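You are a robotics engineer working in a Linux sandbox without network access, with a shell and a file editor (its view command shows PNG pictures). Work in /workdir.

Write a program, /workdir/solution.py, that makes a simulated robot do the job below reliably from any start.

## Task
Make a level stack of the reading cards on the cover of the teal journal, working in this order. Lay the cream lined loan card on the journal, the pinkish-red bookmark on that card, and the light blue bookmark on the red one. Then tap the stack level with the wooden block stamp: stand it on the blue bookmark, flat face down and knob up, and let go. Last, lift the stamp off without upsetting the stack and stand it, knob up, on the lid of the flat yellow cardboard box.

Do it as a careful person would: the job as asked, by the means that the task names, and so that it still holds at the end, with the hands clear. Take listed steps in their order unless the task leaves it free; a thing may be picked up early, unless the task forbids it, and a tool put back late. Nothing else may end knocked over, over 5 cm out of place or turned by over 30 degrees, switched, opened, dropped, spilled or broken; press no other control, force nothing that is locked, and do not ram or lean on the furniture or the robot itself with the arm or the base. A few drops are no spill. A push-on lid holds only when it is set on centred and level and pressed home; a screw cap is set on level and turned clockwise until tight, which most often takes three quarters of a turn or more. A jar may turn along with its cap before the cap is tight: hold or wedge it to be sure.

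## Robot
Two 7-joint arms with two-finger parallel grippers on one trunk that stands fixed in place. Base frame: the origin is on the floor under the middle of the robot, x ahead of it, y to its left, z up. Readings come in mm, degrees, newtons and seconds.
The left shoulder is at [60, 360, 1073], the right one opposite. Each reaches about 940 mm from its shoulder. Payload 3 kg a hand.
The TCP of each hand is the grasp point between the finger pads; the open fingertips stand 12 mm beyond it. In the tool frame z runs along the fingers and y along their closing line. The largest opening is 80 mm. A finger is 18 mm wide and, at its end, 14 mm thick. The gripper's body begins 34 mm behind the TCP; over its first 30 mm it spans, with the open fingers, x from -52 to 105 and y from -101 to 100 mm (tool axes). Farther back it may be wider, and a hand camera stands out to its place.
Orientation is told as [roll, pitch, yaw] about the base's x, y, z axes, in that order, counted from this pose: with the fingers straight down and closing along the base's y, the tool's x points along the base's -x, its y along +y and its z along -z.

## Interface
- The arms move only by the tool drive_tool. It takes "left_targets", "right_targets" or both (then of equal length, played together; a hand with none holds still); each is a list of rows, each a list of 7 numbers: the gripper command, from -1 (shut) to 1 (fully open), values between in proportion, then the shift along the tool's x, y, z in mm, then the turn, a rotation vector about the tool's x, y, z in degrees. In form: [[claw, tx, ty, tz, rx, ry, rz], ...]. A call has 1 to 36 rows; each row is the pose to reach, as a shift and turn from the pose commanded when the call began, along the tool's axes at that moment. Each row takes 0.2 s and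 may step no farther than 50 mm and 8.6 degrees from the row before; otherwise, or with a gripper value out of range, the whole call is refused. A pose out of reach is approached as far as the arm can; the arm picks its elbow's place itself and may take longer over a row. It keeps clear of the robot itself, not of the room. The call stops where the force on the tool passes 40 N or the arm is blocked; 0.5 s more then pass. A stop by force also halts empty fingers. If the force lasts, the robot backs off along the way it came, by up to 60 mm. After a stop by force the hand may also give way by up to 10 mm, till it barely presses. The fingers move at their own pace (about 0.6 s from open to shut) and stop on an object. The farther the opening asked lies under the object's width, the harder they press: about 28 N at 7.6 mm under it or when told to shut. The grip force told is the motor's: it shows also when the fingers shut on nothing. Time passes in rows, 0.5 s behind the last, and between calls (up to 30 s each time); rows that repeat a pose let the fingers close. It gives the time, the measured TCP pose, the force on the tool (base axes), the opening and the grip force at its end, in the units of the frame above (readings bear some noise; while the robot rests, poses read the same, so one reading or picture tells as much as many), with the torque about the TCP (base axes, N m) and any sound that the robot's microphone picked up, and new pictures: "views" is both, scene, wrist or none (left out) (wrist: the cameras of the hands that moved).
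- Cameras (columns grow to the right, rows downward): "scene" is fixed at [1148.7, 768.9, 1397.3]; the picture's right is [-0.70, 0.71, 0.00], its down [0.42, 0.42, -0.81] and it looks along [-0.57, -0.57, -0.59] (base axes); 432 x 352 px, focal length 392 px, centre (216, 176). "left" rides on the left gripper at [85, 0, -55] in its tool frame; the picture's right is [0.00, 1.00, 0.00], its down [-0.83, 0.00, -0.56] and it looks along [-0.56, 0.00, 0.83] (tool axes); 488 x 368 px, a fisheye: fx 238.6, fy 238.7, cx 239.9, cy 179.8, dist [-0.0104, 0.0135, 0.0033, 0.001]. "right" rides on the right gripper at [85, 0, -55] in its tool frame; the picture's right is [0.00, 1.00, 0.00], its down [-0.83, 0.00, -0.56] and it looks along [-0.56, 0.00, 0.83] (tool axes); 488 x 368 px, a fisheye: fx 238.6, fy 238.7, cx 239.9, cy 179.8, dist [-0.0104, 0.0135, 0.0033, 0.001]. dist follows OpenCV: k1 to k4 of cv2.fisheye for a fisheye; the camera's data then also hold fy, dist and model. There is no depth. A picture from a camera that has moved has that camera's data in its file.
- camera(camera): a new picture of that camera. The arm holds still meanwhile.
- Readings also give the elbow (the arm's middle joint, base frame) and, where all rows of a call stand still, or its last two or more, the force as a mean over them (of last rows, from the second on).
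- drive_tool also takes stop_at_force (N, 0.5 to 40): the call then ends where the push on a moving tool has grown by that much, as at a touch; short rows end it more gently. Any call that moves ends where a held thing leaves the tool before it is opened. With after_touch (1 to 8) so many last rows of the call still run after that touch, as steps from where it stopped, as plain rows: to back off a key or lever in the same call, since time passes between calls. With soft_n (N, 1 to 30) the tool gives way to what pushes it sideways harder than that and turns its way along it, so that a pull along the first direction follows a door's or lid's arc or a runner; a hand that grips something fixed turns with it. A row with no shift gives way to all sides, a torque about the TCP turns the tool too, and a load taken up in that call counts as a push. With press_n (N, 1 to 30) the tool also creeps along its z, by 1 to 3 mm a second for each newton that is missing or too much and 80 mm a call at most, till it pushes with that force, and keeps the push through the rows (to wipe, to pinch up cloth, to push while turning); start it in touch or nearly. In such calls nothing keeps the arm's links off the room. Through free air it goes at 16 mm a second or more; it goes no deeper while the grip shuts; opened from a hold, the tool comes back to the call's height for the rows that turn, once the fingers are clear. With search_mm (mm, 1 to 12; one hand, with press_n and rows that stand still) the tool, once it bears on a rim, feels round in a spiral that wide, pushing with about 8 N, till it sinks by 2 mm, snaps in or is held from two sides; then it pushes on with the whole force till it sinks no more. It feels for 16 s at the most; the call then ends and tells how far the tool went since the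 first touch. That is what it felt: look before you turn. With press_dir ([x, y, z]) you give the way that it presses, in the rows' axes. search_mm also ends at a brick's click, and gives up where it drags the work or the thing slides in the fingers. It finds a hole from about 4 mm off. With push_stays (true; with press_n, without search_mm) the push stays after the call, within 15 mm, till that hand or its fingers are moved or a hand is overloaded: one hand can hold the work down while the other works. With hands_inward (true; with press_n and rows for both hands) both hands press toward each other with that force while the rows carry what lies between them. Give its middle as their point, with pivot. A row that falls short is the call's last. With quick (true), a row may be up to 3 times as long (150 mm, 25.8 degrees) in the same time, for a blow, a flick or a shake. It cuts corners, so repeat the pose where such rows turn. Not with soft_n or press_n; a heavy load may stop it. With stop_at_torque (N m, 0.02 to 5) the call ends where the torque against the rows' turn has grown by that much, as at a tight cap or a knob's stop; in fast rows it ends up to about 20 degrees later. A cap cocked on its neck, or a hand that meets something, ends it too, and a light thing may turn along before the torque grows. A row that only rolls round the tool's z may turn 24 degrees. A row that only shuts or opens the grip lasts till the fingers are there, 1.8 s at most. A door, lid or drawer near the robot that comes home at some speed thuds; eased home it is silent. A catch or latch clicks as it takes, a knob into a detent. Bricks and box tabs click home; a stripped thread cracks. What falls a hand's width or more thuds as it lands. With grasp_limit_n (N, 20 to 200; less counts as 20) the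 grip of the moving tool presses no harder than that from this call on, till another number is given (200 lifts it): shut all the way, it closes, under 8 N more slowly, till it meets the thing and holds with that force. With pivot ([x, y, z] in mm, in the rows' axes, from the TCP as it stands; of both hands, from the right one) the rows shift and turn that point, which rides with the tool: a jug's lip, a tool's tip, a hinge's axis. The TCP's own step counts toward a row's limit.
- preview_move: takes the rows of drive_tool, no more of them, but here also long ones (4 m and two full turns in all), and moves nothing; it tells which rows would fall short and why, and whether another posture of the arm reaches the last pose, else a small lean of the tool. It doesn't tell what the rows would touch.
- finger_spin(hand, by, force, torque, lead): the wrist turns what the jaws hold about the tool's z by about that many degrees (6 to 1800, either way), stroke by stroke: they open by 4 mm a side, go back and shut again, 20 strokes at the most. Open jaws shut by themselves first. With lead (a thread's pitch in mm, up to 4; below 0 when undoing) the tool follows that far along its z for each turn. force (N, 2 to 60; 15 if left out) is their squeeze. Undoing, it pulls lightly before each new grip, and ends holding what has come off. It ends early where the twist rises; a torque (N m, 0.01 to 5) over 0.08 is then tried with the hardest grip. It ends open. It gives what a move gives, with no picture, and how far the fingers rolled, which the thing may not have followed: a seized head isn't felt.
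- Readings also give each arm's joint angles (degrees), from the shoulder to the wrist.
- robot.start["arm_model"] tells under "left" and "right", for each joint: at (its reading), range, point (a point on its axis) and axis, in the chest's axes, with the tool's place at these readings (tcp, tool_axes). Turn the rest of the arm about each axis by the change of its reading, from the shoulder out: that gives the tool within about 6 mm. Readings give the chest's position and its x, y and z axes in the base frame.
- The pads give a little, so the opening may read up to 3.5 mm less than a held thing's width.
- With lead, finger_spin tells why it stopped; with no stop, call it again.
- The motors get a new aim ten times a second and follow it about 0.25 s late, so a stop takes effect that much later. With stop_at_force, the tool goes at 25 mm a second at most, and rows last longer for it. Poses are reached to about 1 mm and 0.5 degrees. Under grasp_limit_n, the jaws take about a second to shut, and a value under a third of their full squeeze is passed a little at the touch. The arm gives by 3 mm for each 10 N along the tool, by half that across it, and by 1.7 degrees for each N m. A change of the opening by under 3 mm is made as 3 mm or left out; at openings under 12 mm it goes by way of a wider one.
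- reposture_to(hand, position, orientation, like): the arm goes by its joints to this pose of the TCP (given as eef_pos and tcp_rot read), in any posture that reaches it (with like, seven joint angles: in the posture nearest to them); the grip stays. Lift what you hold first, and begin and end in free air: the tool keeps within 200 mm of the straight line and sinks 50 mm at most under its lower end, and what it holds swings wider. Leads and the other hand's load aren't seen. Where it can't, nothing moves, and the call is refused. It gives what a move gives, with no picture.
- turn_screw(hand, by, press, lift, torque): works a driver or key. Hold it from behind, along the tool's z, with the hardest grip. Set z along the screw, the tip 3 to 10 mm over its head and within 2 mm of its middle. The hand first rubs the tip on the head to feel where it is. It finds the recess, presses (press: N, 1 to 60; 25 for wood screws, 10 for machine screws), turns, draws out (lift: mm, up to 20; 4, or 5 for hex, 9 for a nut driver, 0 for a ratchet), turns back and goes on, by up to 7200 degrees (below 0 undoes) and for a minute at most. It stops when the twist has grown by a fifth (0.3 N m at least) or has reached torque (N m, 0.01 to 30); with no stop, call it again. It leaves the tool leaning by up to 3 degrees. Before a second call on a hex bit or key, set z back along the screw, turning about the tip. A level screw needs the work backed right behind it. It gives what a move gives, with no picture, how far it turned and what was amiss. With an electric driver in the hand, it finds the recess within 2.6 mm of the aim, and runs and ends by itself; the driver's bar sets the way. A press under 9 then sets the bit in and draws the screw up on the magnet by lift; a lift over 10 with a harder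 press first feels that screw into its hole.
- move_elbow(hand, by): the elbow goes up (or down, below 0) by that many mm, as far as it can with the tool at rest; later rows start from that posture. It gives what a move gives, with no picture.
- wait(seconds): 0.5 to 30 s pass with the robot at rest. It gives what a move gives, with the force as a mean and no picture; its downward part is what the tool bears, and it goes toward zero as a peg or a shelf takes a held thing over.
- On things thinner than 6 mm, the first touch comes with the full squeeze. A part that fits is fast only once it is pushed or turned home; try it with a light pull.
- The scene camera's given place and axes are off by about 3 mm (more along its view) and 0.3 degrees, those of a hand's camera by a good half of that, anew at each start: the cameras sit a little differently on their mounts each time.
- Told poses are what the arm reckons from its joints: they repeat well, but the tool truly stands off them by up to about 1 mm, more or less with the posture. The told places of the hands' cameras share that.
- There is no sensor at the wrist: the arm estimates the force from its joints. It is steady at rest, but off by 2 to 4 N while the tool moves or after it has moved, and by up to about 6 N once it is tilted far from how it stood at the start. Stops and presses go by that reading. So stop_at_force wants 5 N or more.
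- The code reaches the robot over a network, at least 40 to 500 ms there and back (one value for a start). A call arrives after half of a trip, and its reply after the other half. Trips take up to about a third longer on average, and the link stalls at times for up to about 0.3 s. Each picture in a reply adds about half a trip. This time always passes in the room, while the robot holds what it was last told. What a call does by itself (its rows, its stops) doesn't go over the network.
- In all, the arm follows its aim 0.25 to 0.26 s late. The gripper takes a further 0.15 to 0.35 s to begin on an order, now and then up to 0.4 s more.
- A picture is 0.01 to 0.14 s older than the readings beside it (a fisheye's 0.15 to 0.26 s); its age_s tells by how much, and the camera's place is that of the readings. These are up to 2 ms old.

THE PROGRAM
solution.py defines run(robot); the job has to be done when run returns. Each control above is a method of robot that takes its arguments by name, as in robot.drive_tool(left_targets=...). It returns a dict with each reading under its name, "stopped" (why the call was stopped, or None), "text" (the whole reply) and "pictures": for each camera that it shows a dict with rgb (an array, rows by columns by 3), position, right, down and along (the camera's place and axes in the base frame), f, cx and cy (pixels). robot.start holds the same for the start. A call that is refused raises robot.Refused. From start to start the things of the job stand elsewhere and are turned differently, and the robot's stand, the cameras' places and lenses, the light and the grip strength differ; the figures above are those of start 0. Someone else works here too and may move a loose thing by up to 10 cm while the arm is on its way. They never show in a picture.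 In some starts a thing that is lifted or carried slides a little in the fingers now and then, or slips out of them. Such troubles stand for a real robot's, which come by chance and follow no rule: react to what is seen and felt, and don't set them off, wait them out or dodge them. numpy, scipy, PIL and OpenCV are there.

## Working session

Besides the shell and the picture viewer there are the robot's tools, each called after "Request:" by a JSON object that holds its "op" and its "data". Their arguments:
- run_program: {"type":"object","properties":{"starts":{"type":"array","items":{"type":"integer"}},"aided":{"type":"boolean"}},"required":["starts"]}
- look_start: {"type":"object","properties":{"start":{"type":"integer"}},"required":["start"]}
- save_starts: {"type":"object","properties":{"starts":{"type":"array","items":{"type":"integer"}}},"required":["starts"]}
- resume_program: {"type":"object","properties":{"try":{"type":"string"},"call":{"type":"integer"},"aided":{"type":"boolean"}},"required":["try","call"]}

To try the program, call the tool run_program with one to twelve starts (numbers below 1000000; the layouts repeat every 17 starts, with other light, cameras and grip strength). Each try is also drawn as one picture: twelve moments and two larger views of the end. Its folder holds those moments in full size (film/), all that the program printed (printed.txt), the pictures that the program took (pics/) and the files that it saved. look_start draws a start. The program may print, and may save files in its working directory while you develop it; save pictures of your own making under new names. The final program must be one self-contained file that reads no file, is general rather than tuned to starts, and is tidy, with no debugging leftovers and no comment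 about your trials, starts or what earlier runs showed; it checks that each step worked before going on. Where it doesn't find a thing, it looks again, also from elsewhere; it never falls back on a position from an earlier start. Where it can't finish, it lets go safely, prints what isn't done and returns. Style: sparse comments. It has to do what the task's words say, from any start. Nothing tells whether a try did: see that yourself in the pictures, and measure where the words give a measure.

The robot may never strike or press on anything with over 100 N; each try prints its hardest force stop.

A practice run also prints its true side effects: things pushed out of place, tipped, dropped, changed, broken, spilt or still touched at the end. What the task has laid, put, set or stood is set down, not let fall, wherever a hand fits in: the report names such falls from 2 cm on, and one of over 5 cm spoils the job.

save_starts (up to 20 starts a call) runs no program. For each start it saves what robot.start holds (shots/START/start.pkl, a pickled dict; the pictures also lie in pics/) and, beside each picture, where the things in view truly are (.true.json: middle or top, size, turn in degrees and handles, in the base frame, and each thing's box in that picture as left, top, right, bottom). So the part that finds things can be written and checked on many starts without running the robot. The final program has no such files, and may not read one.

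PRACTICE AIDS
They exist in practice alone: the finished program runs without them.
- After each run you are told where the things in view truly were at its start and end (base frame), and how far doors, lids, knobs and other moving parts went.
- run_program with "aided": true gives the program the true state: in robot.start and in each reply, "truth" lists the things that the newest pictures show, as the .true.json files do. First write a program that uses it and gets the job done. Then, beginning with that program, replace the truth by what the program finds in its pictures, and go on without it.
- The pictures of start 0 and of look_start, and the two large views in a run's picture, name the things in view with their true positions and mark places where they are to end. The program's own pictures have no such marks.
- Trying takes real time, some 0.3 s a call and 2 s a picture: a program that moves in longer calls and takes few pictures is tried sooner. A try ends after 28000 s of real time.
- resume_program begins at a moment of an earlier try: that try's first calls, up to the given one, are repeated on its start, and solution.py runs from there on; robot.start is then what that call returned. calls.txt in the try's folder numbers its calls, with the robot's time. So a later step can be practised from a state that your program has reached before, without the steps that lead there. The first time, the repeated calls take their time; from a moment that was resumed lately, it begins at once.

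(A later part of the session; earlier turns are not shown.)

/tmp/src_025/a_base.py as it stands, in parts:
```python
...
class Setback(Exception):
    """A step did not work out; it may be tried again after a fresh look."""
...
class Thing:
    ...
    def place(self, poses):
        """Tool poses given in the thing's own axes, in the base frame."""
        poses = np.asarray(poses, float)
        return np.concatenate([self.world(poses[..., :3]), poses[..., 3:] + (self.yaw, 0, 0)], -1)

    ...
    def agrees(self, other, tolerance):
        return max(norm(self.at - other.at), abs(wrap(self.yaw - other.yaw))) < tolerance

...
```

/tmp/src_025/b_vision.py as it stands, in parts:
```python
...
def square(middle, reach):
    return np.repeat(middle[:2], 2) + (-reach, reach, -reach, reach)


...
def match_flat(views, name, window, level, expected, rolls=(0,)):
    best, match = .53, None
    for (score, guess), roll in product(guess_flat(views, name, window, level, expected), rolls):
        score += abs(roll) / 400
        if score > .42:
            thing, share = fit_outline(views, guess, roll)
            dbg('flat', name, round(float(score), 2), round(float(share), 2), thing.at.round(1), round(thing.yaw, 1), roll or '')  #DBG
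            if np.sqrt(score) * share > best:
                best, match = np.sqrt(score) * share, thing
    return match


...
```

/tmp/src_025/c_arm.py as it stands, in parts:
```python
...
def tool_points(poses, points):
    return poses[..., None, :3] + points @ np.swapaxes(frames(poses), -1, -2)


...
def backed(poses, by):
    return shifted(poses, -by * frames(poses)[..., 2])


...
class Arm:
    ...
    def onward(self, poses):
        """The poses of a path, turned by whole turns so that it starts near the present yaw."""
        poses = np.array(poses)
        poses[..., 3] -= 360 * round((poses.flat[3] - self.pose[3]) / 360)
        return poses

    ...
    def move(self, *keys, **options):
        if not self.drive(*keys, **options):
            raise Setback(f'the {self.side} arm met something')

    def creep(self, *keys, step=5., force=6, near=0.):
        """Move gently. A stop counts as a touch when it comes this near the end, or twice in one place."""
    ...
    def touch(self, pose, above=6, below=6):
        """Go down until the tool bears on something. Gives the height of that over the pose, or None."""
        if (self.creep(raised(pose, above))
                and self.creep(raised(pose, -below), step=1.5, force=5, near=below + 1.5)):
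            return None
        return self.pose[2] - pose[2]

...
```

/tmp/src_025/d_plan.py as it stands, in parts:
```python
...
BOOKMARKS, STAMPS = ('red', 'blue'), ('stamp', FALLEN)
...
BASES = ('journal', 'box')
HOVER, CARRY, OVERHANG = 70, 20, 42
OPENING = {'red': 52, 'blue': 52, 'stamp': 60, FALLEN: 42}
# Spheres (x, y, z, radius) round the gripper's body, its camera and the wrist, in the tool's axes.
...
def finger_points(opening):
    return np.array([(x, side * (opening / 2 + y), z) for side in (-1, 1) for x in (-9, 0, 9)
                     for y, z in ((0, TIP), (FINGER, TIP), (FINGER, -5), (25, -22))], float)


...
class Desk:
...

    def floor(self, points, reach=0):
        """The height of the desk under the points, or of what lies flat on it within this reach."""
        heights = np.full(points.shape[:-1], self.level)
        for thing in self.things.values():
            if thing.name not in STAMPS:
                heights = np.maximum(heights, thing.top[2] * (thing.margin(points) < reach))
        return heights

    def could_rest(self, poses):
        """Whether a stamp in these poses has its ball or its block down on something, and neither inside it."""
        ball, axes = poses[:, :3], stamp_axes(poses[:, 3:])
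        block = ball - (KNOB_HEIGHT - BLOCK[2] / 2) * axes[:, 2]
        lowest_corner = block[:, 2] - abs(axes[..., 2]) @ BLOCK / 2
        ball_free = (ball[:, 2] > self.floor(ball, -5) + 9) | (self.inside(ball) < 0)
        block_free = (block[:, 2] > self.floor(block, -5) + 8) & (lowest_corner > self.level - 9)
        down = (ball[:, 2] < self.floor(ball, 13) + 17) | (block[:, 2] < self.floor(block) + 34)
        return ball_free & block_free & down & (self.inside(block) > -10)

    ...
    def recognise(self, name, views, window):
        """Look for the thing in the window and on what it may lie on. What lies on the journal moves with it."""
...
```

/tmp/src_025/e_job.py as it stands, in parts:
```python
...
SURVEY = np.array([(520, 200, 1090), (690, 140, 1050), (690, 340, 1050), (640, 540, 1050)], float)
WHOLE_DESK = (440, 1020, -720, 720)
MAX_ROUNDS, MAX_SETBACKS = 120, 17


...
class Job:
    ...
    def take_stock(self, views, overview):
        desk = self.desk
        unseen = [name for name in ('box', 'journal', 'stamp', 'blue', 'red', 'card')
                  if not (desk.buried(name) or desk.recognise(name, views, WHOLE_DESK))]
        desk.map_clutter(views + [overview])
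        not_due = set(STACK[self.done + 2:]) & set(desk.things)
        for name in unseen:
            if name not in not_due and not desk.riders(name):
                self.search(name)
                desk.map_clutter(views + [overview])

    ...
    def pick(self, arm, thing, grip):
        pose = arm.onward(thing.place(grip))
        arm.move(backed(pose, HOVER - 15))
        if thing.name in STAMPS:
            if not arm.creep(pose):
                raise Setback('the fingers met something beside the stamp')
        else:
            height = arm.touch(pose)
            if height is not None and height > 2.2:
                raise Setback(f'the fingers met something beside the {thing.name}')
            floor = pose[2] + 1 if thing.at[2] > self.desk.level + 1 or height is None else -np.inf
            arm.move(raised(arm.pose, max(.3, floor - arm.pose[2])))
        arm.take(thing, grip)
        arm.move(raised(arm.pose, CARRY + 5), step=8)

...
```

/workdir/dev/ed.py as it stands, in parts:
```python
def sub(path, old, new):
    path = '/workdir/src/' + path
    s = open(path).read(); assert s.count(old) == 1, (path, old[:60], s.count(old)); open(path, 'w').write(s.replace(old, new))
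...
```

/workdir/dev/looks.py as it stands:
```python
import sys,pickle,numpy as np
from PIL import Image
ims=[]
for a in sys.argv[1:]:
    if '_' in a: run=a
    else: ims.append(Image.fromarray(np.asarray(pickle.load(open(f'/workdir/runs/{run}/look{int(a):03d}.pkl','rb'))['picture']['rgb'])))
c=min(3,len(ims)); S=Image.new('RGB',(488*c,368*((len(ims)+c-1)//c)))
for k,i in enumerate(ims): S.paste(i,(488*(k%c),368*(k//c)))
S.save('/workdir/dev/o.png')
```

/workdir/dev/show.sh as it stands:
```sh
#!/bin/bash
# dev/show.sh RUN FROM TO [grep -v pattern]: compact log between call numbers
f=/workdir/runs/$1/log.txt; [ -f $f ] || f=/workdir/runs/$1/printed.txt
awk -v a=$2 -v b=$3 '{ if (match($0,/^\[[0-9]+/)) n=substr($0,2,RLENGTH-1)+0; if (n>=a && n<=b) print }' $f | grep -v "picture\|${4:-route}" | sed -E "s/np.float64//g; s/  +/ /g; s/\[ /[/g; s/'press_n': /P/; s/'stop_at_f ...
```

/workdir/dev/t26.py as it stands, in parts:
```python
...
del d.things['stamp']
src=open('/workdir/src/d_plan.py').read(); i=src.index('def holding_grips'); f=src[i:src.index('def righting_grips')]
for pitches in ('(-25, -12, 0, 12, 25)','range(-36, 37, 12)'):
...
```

View /workdir/dev/o.png

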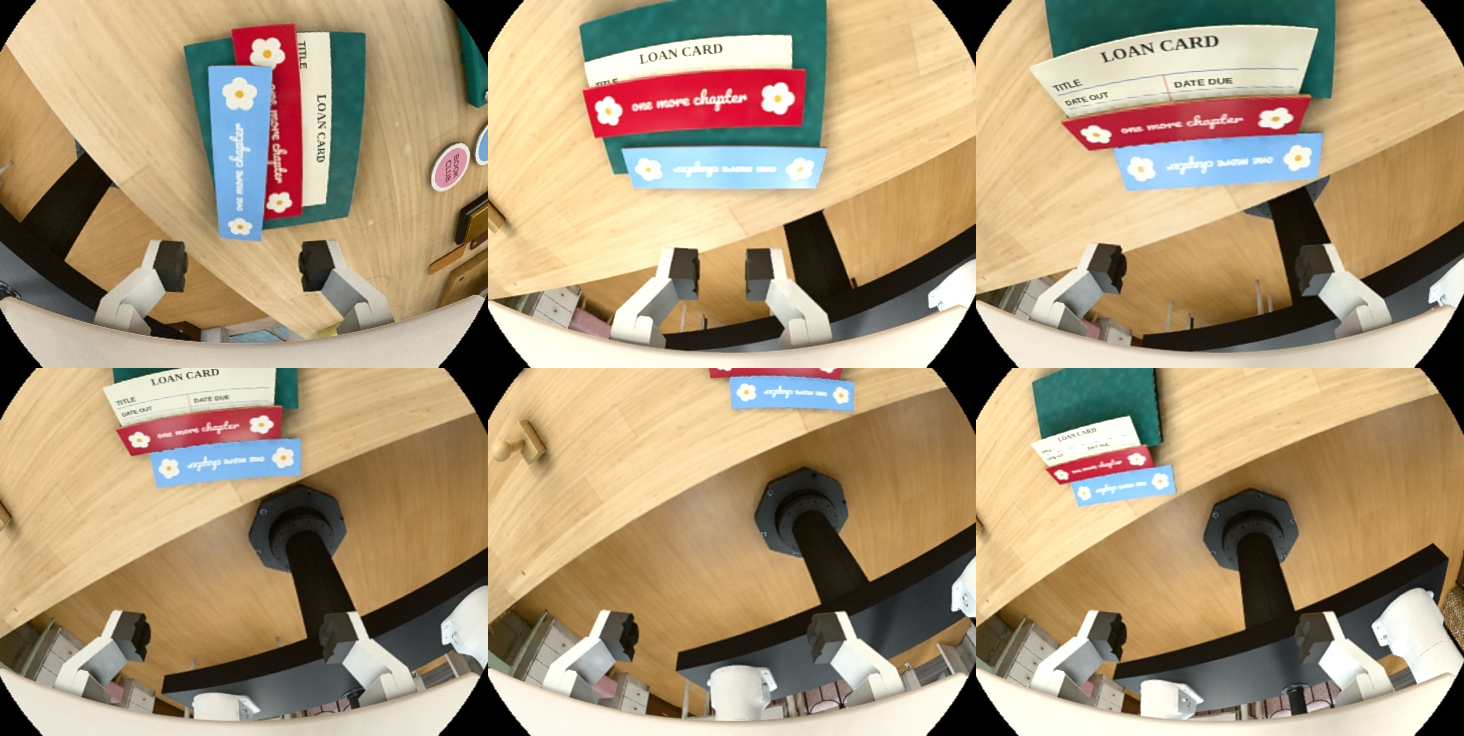

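```bash
cd /workdir; dev/show.sh 025_start13 243 293 | grep -v "^\[[0-9]*\] [lr] [0-9]* \[[0-9. -]* \(10\|11\|9\)[0-9][0-9]\." | cut -c1-110 | head -90; python dev/looks.py 025_start13 246 280 282 284
```

```text
[243] flat box 0.96 0.99 [608.5 -251.3 759.3] 171.7 
[243] flat box 0.84 0.99 [608.5 -251.3 759.3] 171.7 
[243] flat journal 0.71 0.89 [612.6 190.8 759.3] 97.5 
[243] flat journal 0.59 0.89 [612.6 190.8 759.3] 97.5 
[243] stamp 0.46 [675.5 67 819.3 0 0 6 ]
[243] fallen stamp 0.47 [676 67 820.3 -3 3 186 ]
[243] flat blue 0.57 0.63 [591.3 216 759.3] 81.8 
[243] flat blue 0.75 0.81 [598.6 212.4 759.3] 82.5 
[243] flat blue 0.78 0.89 [590 216.1 759.3] 81.7 
[243] flat blue 0.77 0.88 [590.6 204.5 759.3] 81.4 
[243] flat blue 0.78 0.93 [594.2 198.3 759.3] 81.4 
[243] flat blue 0.65 0.82 [605.7 198.5 759.3] 80.7 
[243] flat blue 0.73 0.91 [594.2 235.8 759.3] 80.3 
[243] flat blue 0.8 0.96 [586.8 236.8 759.3] 81.3 
[243] flat blue 0.54 0.53 [597.5 306.3 759.3] 81.3 
[243] flat blue 0.44 0.72 [914.4 -27.9 759.3] 151.9 
[243] flat blue 0.43 0.75 [874.7 -48.4 759.3] 90.2 
[243] flat blue 0.79 0.98 [589.3 217.7 780.6] 80.8 
[243] plan blue left 10.6 [0 0 12 180 0 0] 52 [613 189 781] 97
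[244] l 21 [586.2 216.6 861.9 -99.4 -0.2 -0.2] gap 79.5 F [0 1 3] q [-13 21 28 128 -18 35 -72] 
[245] l 5 [586.1 216.7 861.9 -99.4 -0.2 -0.2] gap 51.5 F [0 1 2] q [-13 21 28 128 -18 35 -72] 
[246] flat blue 0.92 1 [589.5 220.9 780.6] 81.4 
[246] flat blue 0.8 1 [589.5 220.9 780.6] 81.5 
[246] plan blue left 5.1 [0 0 12 180 0 0] 52 [613 189 781] 97
[247] l 1 [589.9 220.5 847.9 -98.9 0.5 0 ] gap 51.5 F [1 0 1] q [-13 23 27 127 -18 33 -72] 
[248] l 10 {S6} [589.5 221.2 798.8 -98.4 -0.2 -0.2] gap 51.5 F [1 1 1] q [-9 30 22 126 -24 28 -67] 
[249] l 9 {S5} [589.4 220.6 793.6 -98.4 -0.2 -0.2] gap 51.5 F [2 1 2] q [-9 31 22 126 -24 28 -67] T6
[250] l 1 [589.5 220.8 793.6 -98.4 -0.2 -0.2] gap 51.5 F [2 1 2] q [-9 31 22 126 -24 28 -67] 
[251] l 5 [590 220.9 796.3 -98.4 -0.2 -0.1] gap 0 F [0 0 2] q [-9 30 22 126 -24 28 -67] stopped in row 1 (left
[251] Setback: the fingers missed the blue
[252] l 5 [590 221 796.4 -98.4 -0.2 -0.1] gap 60.4 F [0 0 1] q [-9 30 22 126 -24 28 -67] 
[253] l 6 [590 220.9 846 -98.4 -0.2 -0.1] gap 60.4 F [1 0 1] q [-12 24 26 127 -19 33 -70] 
[254] l 6 [589.8 221 895.9 -98.4 -0.2 -0.1] gap 60.4 F [1 1 0] q [-15 17 29 127 -14 39 -74] 
[277] flat box 0.92 0.97 [608.3 -251.2 759.3] 171.5 
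[277] flat box 0.8 0.97 [608.3 -251.2 759.3] 171.5 
[277] flat journal 0.61 0.74 [614.7 189.9 759.3] 97.6 
[277] flat journal 0.52 0.88 [940.6 -669.3 759.3] 6.4 
[277] flat journal 0.51 0.37 [876.4 100.3 759.3] 96.9 
[277] flat journal 0.49 0.74 [614.7 189.9 759.3] 97.5 
[277] stamp 0.42 [676 66.5 819.3 0 0 9 ]
[277] fallen stamp 0.43 [676.5 67 820.3 352 2 196 ]
[277] flat blue 0.58 0.66 [573 215.4 759.3] 79.7 
[277] flat blue 0.71 0.73 [578.1 221.1 759.3] 77.6 
[277] flat blue 0.82 0.88 [571.1 216.4 759.3] 78.9 
[277] flat blue 0.49 0.76 [925.6 -20.4 759.3] 160.3 
[277] flat blue 0.78 0.97 [572 212.4 759.3] 78.7 
[277] flat blue 0.76 0.93 [573 200.3 759.3] 78.5 
[277] flat blue 0.6 0.77 [579.1 203.3 759.3] 78.1 
[277] flat blue 0.75 0.91 [571.9 235.3 759.3] 77.7 
[277] flat blue 0.81 1 [567 237.7 759.3] 80 
[277] flat blue 0.47 0.36 [579.9 306.2 759.3] 78.9 
[277] flat blue 0.47 0.64 [921.9 -4.4 759.3] 173.5 
[277] flat blue 0.46 0.76 [914.3 -27.4 759.3] 152.2 
[277] flat blue 0.45 0.78 [883 -46.5 759.3] 99.8 
[277] flat red 0.57 0.57 [930.1 -703.4 777.6] 6.7 
[277] flat red 0.5 0.33 [978.6 -645 777.6] 98.5 
[277] flat red 0.57 0.44 [981.7 -645.7 777.6] 99.2 
[277] flat red 0.44 0.29 [936.8 -695.6 777.6] 5 
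[277] flat red 0.56 0.59 [929.1 -700.3 777.6] 7.3 
[277] flat red 0.61 0.59 [938.1 -700.2 777.6] 7.4 
[277] flat red 0.55 0.42 [984.9 -657.2 777.6] 98.3 
[277] flat red 0.66 0.77 [918.8 -621.6 777.6] 6.6 
[277] flat red 0.46 0.3 [890.7 -659.1 777.6] 76.5 
[277] flat red 0.43 0.48 [930.6 -703.9 777.6] 6.2 
[277] flat red 0.62 0.6 [929.4 -705.7 777.6] 7 
[277] flat red 0.59 0.61 [917.7 -632.9 777.6] 6.7 
[277] flat red 0.51 0.39 [978.6 -647 777.6] 98.6 
[277] flat red 0.6 0.55 [913.2 -629.4 777.6] 6.1 
[277] flat red 0.6 0.56 [925.9 -703.6 777.6] 7 
[277] flat red 0.64 0.69 [616 180.9 759.3] 94.5 
[277] flat red 0.55 0.5 [892.5 -689.4 759.3] 99.8 
[277] flat red 0.53 0.56 [935.7 -632.1 759.3] 6.6 
[277] flat card 0.46 0.4 [960.1 87.9 759.3] 79.8 
[277] flat card 0.44 0.28 [979.4 124.7 759.3] 32 
[277] flat card 0.43 0.47 [990.4 107.7 759.3] 165.5 
[277] flat card 0.48 0.29 [560.3 -723 759.3] 81.6 
[277] flat card 0.43 0.22 [570.2 -711.4 759.3] 132.7 
[277] flat card 0.45 0.38 [540.3 -714.5 759.3] 135.6 
[277] flat card 0.44 0.62 [642.2 218.9 759.3] 97.6 
[277] flat card 0.42 0.6 [620.3 190.3 759.3] 7.7 
[279] l 12 [563.4 -153.1 884.9 0.2 0.2 -0 ] gap 79.9 F [2 1 0] q [13 52 44 83 -39 61 66] 
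[281] l 9 [562.3 -3.8 884.4 0.2 -0 0 ] gap 79.9 F [2 1 0] q [-8 37 48 110 -36 50 59] 
[282] flat card 0.45 0.12 [692.3 12.3 759.3] 37.3 
[283] l 9 [702.9 -5 884 -0.4 -0.3 0 ] gap 79.9 F [-1 0 1] q [1 55 41 75 -37 64 46] 
[286] left reposture [420.4 570.4 1059.8 0.1 -0.1 0.1] [-30 -22 0 143 -0 59 -30] like [-30 -22 -0 143 -0 59 -3
[288] r 12 [504.3 141.4 884.3 -0 -0 0 ] gap 79.9 F [0 0 0] q [15 42 40 98 -32 53 67] 
[290] r 9 [504 292.3 884.4 -0 -0 0 ] gap 79.9 F [0 0 0] q [39 65 35 51 -33 72 67] 
[291] flat card 0.44 0.32 [625.7 306.1 759.3] 16.1 
[291] flat card 0.43 0.25 [612.1 278 759.3] 113.6 
[292] r 9 [644.3 141.5 884.2 -0 -0 0 ] gap 79.9 F [1 2 2] q [20 59 35 63 -33 67 54] 
```

```bash
cd /workdir; cat src/a_base.py; sed -n '/    def drive/,$p' src/c_arm.py
```

```text
"""Stack the loan card and two bookmarks on the journal, tap them with the stamp, stand the stamp on the box."""
from contextlib import suppress
from copy import deepcopy
from dataclasses import dataclass, replace
from functools import cached_property, partial
from itertools import combinations, product

import cv2
import numpy as np
from scipy import ndimage
from scipy.spatial.transform import Rotation

# Lengths are in mm and angles in degrees. Sizes: length, width, height.
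FALLEN = 'fallen stamp'
SIZE = {'journal': (150, 112, 17.5), 'card': (127, 76, 0.8), 'red': (140, 36, 3), 'blue': (140, 36, 3),
        'box': (100, 75, 22), 'stamp': (56, 28, 73), FALLEN: (73, 56, 28)}
BLOCK, KNOB_HEIGHT, KNOB_RADIUS, NECK_RADIUS = np.array([56., 28, 21]), 60, 13, 7
FALLEN_KNOB = 23.5  # from the middle of a fallen stamp to its ball
HELD_GAP = {'card': (.3, 3), 'red': (31, 39), 'blue': (31, 39), 'stamp': (17, 29), FALLEN: (8, 32)}
TIP, FINGER, WIDE = 12, 14, 80
BAD = 10  # the cost at which a move counts as impossible
UP = np.array([0., 0., 1.])
TOOL_DOWN = np.diag([-1., 1., -1.])


class Setback(Exception):
    """A step did not work out; it may be tried again after a fresh look."""


class Surprise(Exception):
    """A close look showed that another step is due than the one begun."""


def unit(angle):
    a = np.radians(angle)
    return np.stack([np.cos(a), np.sin(a), np.zeros_like(a)], -1)


def bearing(v):
    return np.degrees(np.arctan2(v[..., 1], v[..., 0]))


def wrap(angle, period=180):
    return (angle + period / 2) % period - period / 2


def norm(v):
    return np.linalg.norm(v, axis=-1)


def ramp(x, zero, one):
    return np.clip((x - zero) / (one - zero), 0, 1)


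def corners(*spans):
    return np.array(list(product(*spans)), float)


def beyond(points, half):
    """The distance from a box round the origin, below zero inside it."""
    out = abs(points) - half
    return norm(np.maximum(out, 0)) + np.minimum(out.max(-1), 0)


def beyond_stamp(points):
    return np.minimum(beyond(points - BLOCK * UP / 2, BLOCK / 2),
                      norm(points - np.clip(points[..., 2:], BLOCK[2], KNOB_HEIGHT) * UP) - KNOB_RADIUS)


def stamp_axes(angles):
    """The ways of the stamp's long side, short side and knob, given its yaw, tilt and roll."""
    return np.swapaxes(Rotation.from_euler('ZYZ', angles, degrees=True).as_matrix(), -1, -2)


def rim(size, step):
    """Points round a rectangle of this size, and their outward normals."""
    points, normals = [], []
    for axis, sign in product((0, 1), (-1, 1)):
        count = max(3, int(size[1 - axis] / step))
        side = np.zeros((count, 3))
        side[:, axis] = sign * size[axis] / 2
        side[:, 1 - axis] = np.linspace(-1, 1, count) * (size[1 - axis] / 2 - 3)
        points.append(side)
        normals.append(np.tile(sign * np.eye(3)[axis], (count, 1)))
    return np.vstack(points), np.vstack(normals)


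@dataclass
class Thing:
    """A thing lying level: `at` is the middle of its underside, `yaw` the way of its long side."""
    name: str
    at: np.ndarray
    yaw: float

    @property
    def size(self):
        return np.array(SIZE[self.name], float)

    @property
    def axes(self):
        return np.array([unit(self.yaw), unit(self.yaw + 90), UP])

    @property
    def top(self):
        return self.at + self.size[2] * UP

    def world(self, local):
        return self.at + np.asarray(local) @ self.axes

    def local(self, points):
        return (points - self.at) @ self.axes.T

    def place(self, poses):
        """Tool poses given in the thing's own axes, in the base frame."""
        poses = np.asarray(poses, float)
        return np.concatenate([self.world(poses[..., :3]), poses[..., 3:] + (self.yaw, 0, 0)], -1)

    def outline(self, step):
        return self.world(rim(self.size, step)[0])

    def distance(self, points):
        if self.name == 'stamp':
            return beyond_stamp(self.local(points))
        return beyond(self.local(points) - self.size * UP / 2, self.size / 2)

    def margin(self, points):
        """How far outside its outline the points are, seen from above."""
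        return beyond(self.local(points)[..., :2], self.size[:2] / 2)

    def bears(self, other):
        return self.margin(other.at) < (8 if self.size[2] < 5 else -self.size[2] / 3)

    def overlaps(self, other, reach=0):
        return self.margin(np.vstack([other.outline(6), other.at])).min() < reach

    def agrees(self, other, tolerance):
        return max(norm(self.at - other.at), abs(wrap(self.yaw - other.yaw))) < tolerance

    def toward(self, goal, share):
        return Thing(self.name, self.at + share * (goal.at - self.at), self.yaw + share * wrap(goal.yaw - self.yaw))


@dataclass
class FallenStamp(Thing):
    """The stamp off its base: `at` is level with its lowest point, `yaw` the way that its knob leans."""
    tilt: float
    roll: float

    @classmethod
    def with_ball_at(cls, ball, yaw, tilt, roll):
        stamp = cls(FALLEN, np.zeros(3), yaw + 180 * (tilt < 0), abs(tilt), roll)
        return replace(stamp, at=ball - stamp.ball)

    @property
    def lean(self):
        return stamp_axes((0, self.tilt, self.roll))

    @property
    def ball(self):
        return self.world(self.stem(0))

    def stem(self, depth):
        """The point on its middle line this far from the ball, in its level axes."""
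        block = (corners((-.5, .5), (-.5, .5), (0, 1)) * BLOCK - KNOB_HEIGHT * UP) @ self.lean
        return (FALLEN_KNOB, 0, max(KNOB_RADIUS, -block[:, 2].min())) - depth * self.lean[2]

    def distance(self, points):
        return beyond_stamp((self.local(points) - self.stem(0)) @ self.lean.T + KNOB_HEIGHT * UP)
    def drive(self, *keys, step=30., turn=6., rest=0, **options):
        """Move through the key poses. False if the robot stopped on the way."""
        poses, pressing = [self.pose], 'press_n' in options
        for key in keys:
            change = key - poses[-1]
            count = int(max(norm(change[:3]) / step, norm(change[3:]) / turn)) + 1
            poses += list(np.linspace(poses[-1], key, count + 1)[1:])
        poses = np.array(poses[1:] + poses[-1:] * rest)
        for part in np.array_split(poses, -(-len(poses) // 22)):
            frame = frames(self.pose)
            if pressing:
                part[:, 2], options['press_dir'] = self.pose[2], (-UP @ frame).tolist()
            rows = np.column_stack([np.full(len(part), 2 * self.opening / WIDE - 1),
                                    (part[:, :3] - self.pose[:3]) @ frame,
                                    Rotation.from_matrix(frame.T @ frames(part)).as_rotvec(degrees=True)])
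            yaw = (self.pose[3] + part[-1, 3]) / 2
            reply = self.robot.drive_tool(**{f'{self.side}_targets': rows.tolist()}, **options)
            self.read(reply, yaw)
            dbg_drive(self, part, options, reply)  #DBG
            if self.held and self.gap < HELD_GAP[self.held][0]:
                name, self.held, self.load = self.held, None, np.zeros((0, 3))
                self.slips.append(self.pose[:2])
                raise Setback(f'the {name} slipped from the fingers')
            if reply['stopped']:
                return False
            if not self.is_at(part[-1], 30 if pressing else 10, 6):
                raise Setback(f'the {self.side} arm fell short')
        return True

    def move(self, *keys, **options):
        if not self.drive(*keys, **options):
            raise Setback(f'the {self.side} arm met something')

    def creep(self, *keys, step=5., force=6, near=0.):
        """Move gently. A stop counts as a touch when it comes this near the end, or twice in one place."""
        for key in keys:
            while True:
                before = self.pose
                if self.drive(key, step=step, turn=3, stop_at_force=force):
                    break
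                if norm(self.pose[:3] - key[:3]) < near or norm(self.pose - before) < 1.5:
                    return False
        return True

    def touch(self, pose, above=6, below=6):
        """Go down until the tool bears on something. Gives the height of that over the pose, or None."""
        if (self.creep(raised(pose, above))
                and self.creep(raised(pose, -below), step=1.5, force=5, near=below + 1.5)):
            return None
        return self.pose[2] - pose[2]

    def open(self, opening):
        if opening > self.opening:
            self.held, self.load = None, np.zeros((0, 3))
        if opening != self.opening:
            self.opening = opening
            self.drive(self.pose, rest=4)

    def take(self, thing, grip=None):
        """Shut the fingers on the thing, which has to be between them."""
        self.open(0)
        least, most = HELD_GAP[thing.name]
        if not least <= self.gap <= most:
            raise Setback(f'the fingers missed the {thing.name}')
        self.held, self.grip = thing.name, grip
        height = BLOCK[2] if thing.name == 'stamp' else thing.size[2]
        outline = thing.outline(18)
        self.load = (np.vstack([outline, outline + height * UP]) - self.pose[:3]) @ frames(self.pose)

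    def reposture(self, pose, joints):
        turn = Rotation.from_matrix(frames(pose) @ TOOL_DOWN).as_euler('xyz', degrees=True)
        reply = self.robot.reposture_to(hand=self.side, position=pose[:3].tolist(), orientation=turn.tolist(),
                                        like=np.clip(joints, self.low, self.high).tolist())
        self.read(reply, pose[3])
        dbg(self.side, 'reposture', self.pose.round(1), self.joints.round(), 'like', joints.round(), reply['stopped'])  #DBG
        if reply['stopped']:
            raise Setback(f'the {self.side} arm met something')

    def relax(self, pose):
        """Take the usual posture at this pose in free air, unless the arm is near it already."""
        usual = self.solve(pose[None], self.usual_joints(pose), 30)[0][0]
        if abs(self.joints - usual).max() > 25:
            self.reposture(pose, usual)

    def look(self):
        picture = self.robot.camera(camera=self.side)['pictures'][self.side]
        dbg_picture(self, picture)  #DBG
        return self.view(picture, tool_points(self.pose, self.load) if self.held else None)

    def view(self, picture, load=None):
        return View(picture, (self.pose[:3], frames(self.pose), self.gap), load)
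```

```bash
cd /workdir; cat > /tmp/e1.py <<'EOF'
import sys; sys.path.insert(0,'/workdir/dev')
from ed import sub
sub('src/b_vision.py','''    best, match = .53, None
    for (score, guess), roll in''','''    best, match = 0, None
    for (score, guess), roll in''')
sub('src/b_vision.py','''            if np.sqrt(score) * share > best:
''','''            unmoved_journal = name == 'journal' and expected and thing.agrees(expected, 5)
            if np.sqrt(score) * share > max(best, .42 if unmoved_journal else .53):
''')
sub('src/d_plan.py','''    def floor(self, points, reach=0):
''','''    def whereabouts(self, name):
        """The window in which the thing may be by now. The journal and the box are never carried."""
        return square(self.things[name].at, 130) if name in BASES and name in self.things else WHOLE_DESK

    def floor(self, points, reach=0):
''')
sub('src/d_plan.py','''    def could_rest(self, poses):
''','''    def evened(self, pose, opening):
        """The pose, rolled a little where only one of the fingertips comes down on a bookmark."""
        poses = pose + np.outer((0, -3.5, 3.5), np.eye(6)[5])
        tips = tool_points(poses, finger_points(opening))
        left, right = (tips[..., 2] - self.floor(tips)).reshape(3, 2, -1).min(2).T
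        return poses[np.argmax(abs(left - right) < 1.5)]

    def could_rest(self, poses):
''')
sub('src/d_plan.py','''HOVER, CARRY, OVERHANG = 70, 20, 42
''','''WHOLE_DESK = (440, 1020, -720, 720)
HOVER, CARRY, OVERHANG = 70, 20, 42
''')
sub('src/e_job.py','''WHOLE_DESK = (440, 1020, -720, 720)
''','')
sub('src/e_job.py','desk.recognise(name, views, WHOLE_DESK))]','desk.recognise(name, views, desk.whereabouts(name)))]')
sub('src/e_job.py','''        pose = arm.onward(thing.place(grip))
        arm.move(backed(pose, HOVER - 15))
        if thing.name in STAMPS:
            if not arm.creep(pose):
                raise Setback('the fingers met something beside the stamp')
        else:
            height = arm.touch(pose)
            if height is not None and height > 2.2:
                raise Setback(f'the fingers met something beside the {thing.name}')
            floor = pose[2] + 1 if thing.at[2] > self.desk.level + 1 or height is None else -np.inf
''','''        pose = arm.onward(thing.place(grip))
        arm.move(backed(pose, HOVER - 15))
        if thing.name in STAMPS:
            if not arm.creep(pose):
                raise Setback('the fingers met something beside the stamp')
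        else:
            pose = self.desk.evened(pose, arm.opening)
            height = arm.touch(pose)
            if height is not None and height > 2.2:
                raise Setback(f'the fingers met something beside the {thing.name}')
            stacked = thing.at[2] > self.desk.level + 1 and not pose[5]
            floor = pose[2] + 1 if stacked or height is None else -np.inf
''')
EOF
python /tmp/e1.py; cat dev/exp_over.py; sed -n 1,45p src/c_arm.py; grep -n "def onward" -A6 src/c_arm.py; cat dev/t21.py | head -50
```

```text
def run(robot):
    job = Job(robot)
    rng = np.random.default_rng(int(np.asarray(robot.start['pictures']['left']['rgb']).sum()) % 100000)
    left = {'red': 2, 'blue': 2}
    put = job.put
    def truth(tag):
        for t in robot.camera(camera='scene')['truth']:
            if 'bookmark' in t['name'] or 'card' in t['name']: dbg('TRUTH', tag, t['name'][-4:], t['centre'], t['yaw'], 'tilt', t['tilt'])
        _state['n'] += 1
    def dropping(arm, goals, *base):
        name, desk = arm.held, job.desk
        if not left.get(name) or base != ('journal',): return put(arm, goals, *base)
        left[name] -= 1; j = desk.things['journal']
        for _ in range(100):
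            goal = Thing(name, j.world(rng.uniform(-1, 1, 3) * (72, 56, 0)) + 22 * UP, j.yaw + rng.choice((0, 180)) + rng.normal(0, 30))
            if (p := desk.plan_put(arm, arm.grip[None], 0, [(goal, 0)])) and p.cost < 8 and norm((goal.at - j.at)[:2]) > 25: break
        else: return put(arm, goals, *base)
        job.travel(arm, raised(arm.unwound(goal.place(arm.grip)), 18))
        arm.open(50); arm.slips.append(arm.pose[:2]); truth('dropped')
        raise Setback('EXPERIMENT ' + name)
    job.put = dropping
    global STEPS
    STEPS = STEPS[:3]
    job.work(); truth('end')


# ---------------------------------------------------------------- moving

def frames(poses):
    """Tool axes of poses (x, y, z, yaw, pitch, roll): turned by yaw from straight down, then with the
    fingers swung forward by pitch and to the left by roll."""
    yaw, pitch, roll = np.reshape(poses, (-1, 6)).T[3:]
    spin = Rotation.from_rotvec(np.outer(yaw, UP), degrees=True)
    swing = Rotation.from_rotvec(np.column_stack([roll, -pitch, 0 * yaw]), degrees=True)
    return ((spin * swing).as_matrix() @ TOOL_DOWN).reshape(*np.shape(poses)[:-1], 3, 3)


def tool_points(poses, points):
    return poses[..., None, :3] + points @ np.swapaxes(frames(poses), -1, -2)


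def shifted(poses, by):
    return poses + np.asarray(by) @ np.eye(3, 6)


def raised(poses, by):
    return shifted(poses, by * UP)


def backed(poses, by):
    return shifted(poses, -by * frames(poses)[..., 2])


def filled(keys, count):
    """Paths through key poses (..., key, 6), with `count` poses on each leg."""
    keys = np.asarray(keys)
    legs = np.linspace(keys[..., :-1, :], keys[..., 1:, :], count, endpoint=False, axis=-2)
    return np.concatenate([legs.reshape(*keys.shape[:-2], -1, 6), keys[..., -1:, :]], -2)


def penalty(room, enough, scale=BAD):
    """Zero with enough room, `scale` with none."""
    return scale * np.maximum(1 - room / enough, 0) ** 2


class Arm:
    def __init__(self, robot, side):
        self.robot, self.side = robot, side
        self.mirror = 1 if side == 'left' else -1
120:    def onward(self, poses):
121-        """The poses of a path, turned by whole turns so that it starts near the present yaw."""
122-        poses = np.array(poses)
123-        poses[..., 3] -= 360 * round((poses.flat[3] - self.pose[3]) / 360)
124-        return poses
125-
126-    def is_at(self, pose, mm=15, degrees=8):
__name__='x'
exec(open('/workdir/dev/t18.py').read())
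log=[]; dbg=lambda *a: log.append(a)
def show(name):
    print('   ',' | '.join(' '.join(str(np.round(x).astype(int)) if isinstance(x,np.ndarray) else str(x) for x in a) for a in log if name in a[0] or (a[0]=='flat' and a[1]==name and a[2]**.5*a[3]>.53))); log.clear()
def brief(p): return p and (p.arm.side,round(float(p.cost),1),p.grip.round().tolist(),p.goal.at.round().tolist())
def case(run,ks,slip,name='stamp',stack=3):
    job=job_of(run); d=job.desk; log.clear()
    for i in range(1,stack+1): d.things[STACK[i]]=Thing(STACK[i],d.things[STACK[i-1]].top,d.things['journal'].yaw)
    d.mishaps.append(np.array([*slip,860,0,0,0.])); T=deepcopy(d.things)
    for k in ks:
        d.things=deepcopy(T); V,S=survey_of(run,k); t0=time.time()
        ok=d.recognise(name,V,WHOLE_DESK); print(run,k,ok,FALLEN in d.things,'%.0fs'%(time.time()-t0)); show(name)
        if k==ks[0] and ok:
            d.map_clutter(V+[S])
            if FALLEN in d.things:
                f=d.things[FALLEN]; print('    right',brief(d.plan_righting(job.arms,f)),'carry',brief(d.plan_carry(job.arms,FALLEN,d.free_spots(FALLEN,[],f.at,12))))
            elif name!='stamp': print('    shove',brief(d.plan_shove(job.arms,name,d.nudges(name))))
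if len(sys.argv)>1: exec(sys.argv[1])Traceback (most recent call last):
  File "/tmp/e1.py", line 3, in <module>
    sub('src/b_vision.py','''    best, match = .53, None
    ~~~^^^^^^^^^^^^^^^^^^^^^^^^^^^^^^^^^^^^^^^^^^^^^^^^^
        for (score, guess), roll in''','''    best, match = 0, None
        ^^^^^^^^^^^^^^^^^^^^^^^^^^^^^^^^^^^^^^^^^^^^^^^^^^^^^^^^^^^
        for (score, guess), roll in''')
        ^^^^^^^^^^^^^^^^^^^^^^^^^^^^^^^
  File "/workdir/dev/ed.py", line 3, in sub
    s = open(path).read(); assert s.count(old) == 1, (path, old[:60], s.count(old)); open(path, 'w').write(s.replace(old, new))
        ~~~~^^^^^^
FileNotFoundError: [Errno 2] No such file or directory: '/workdir/src/src/b_vision.py'
```

```bash
cd /workdir; sed -i "s#'src/#'#" /tmp/e1.py; python /tmp/e1.py && cat src/*.py dev/debug.py dev/exp_over.py > solution.py && python -c "import solution" && cp -r src /tmp/src_026 && echo ok
```

```text
ok
```

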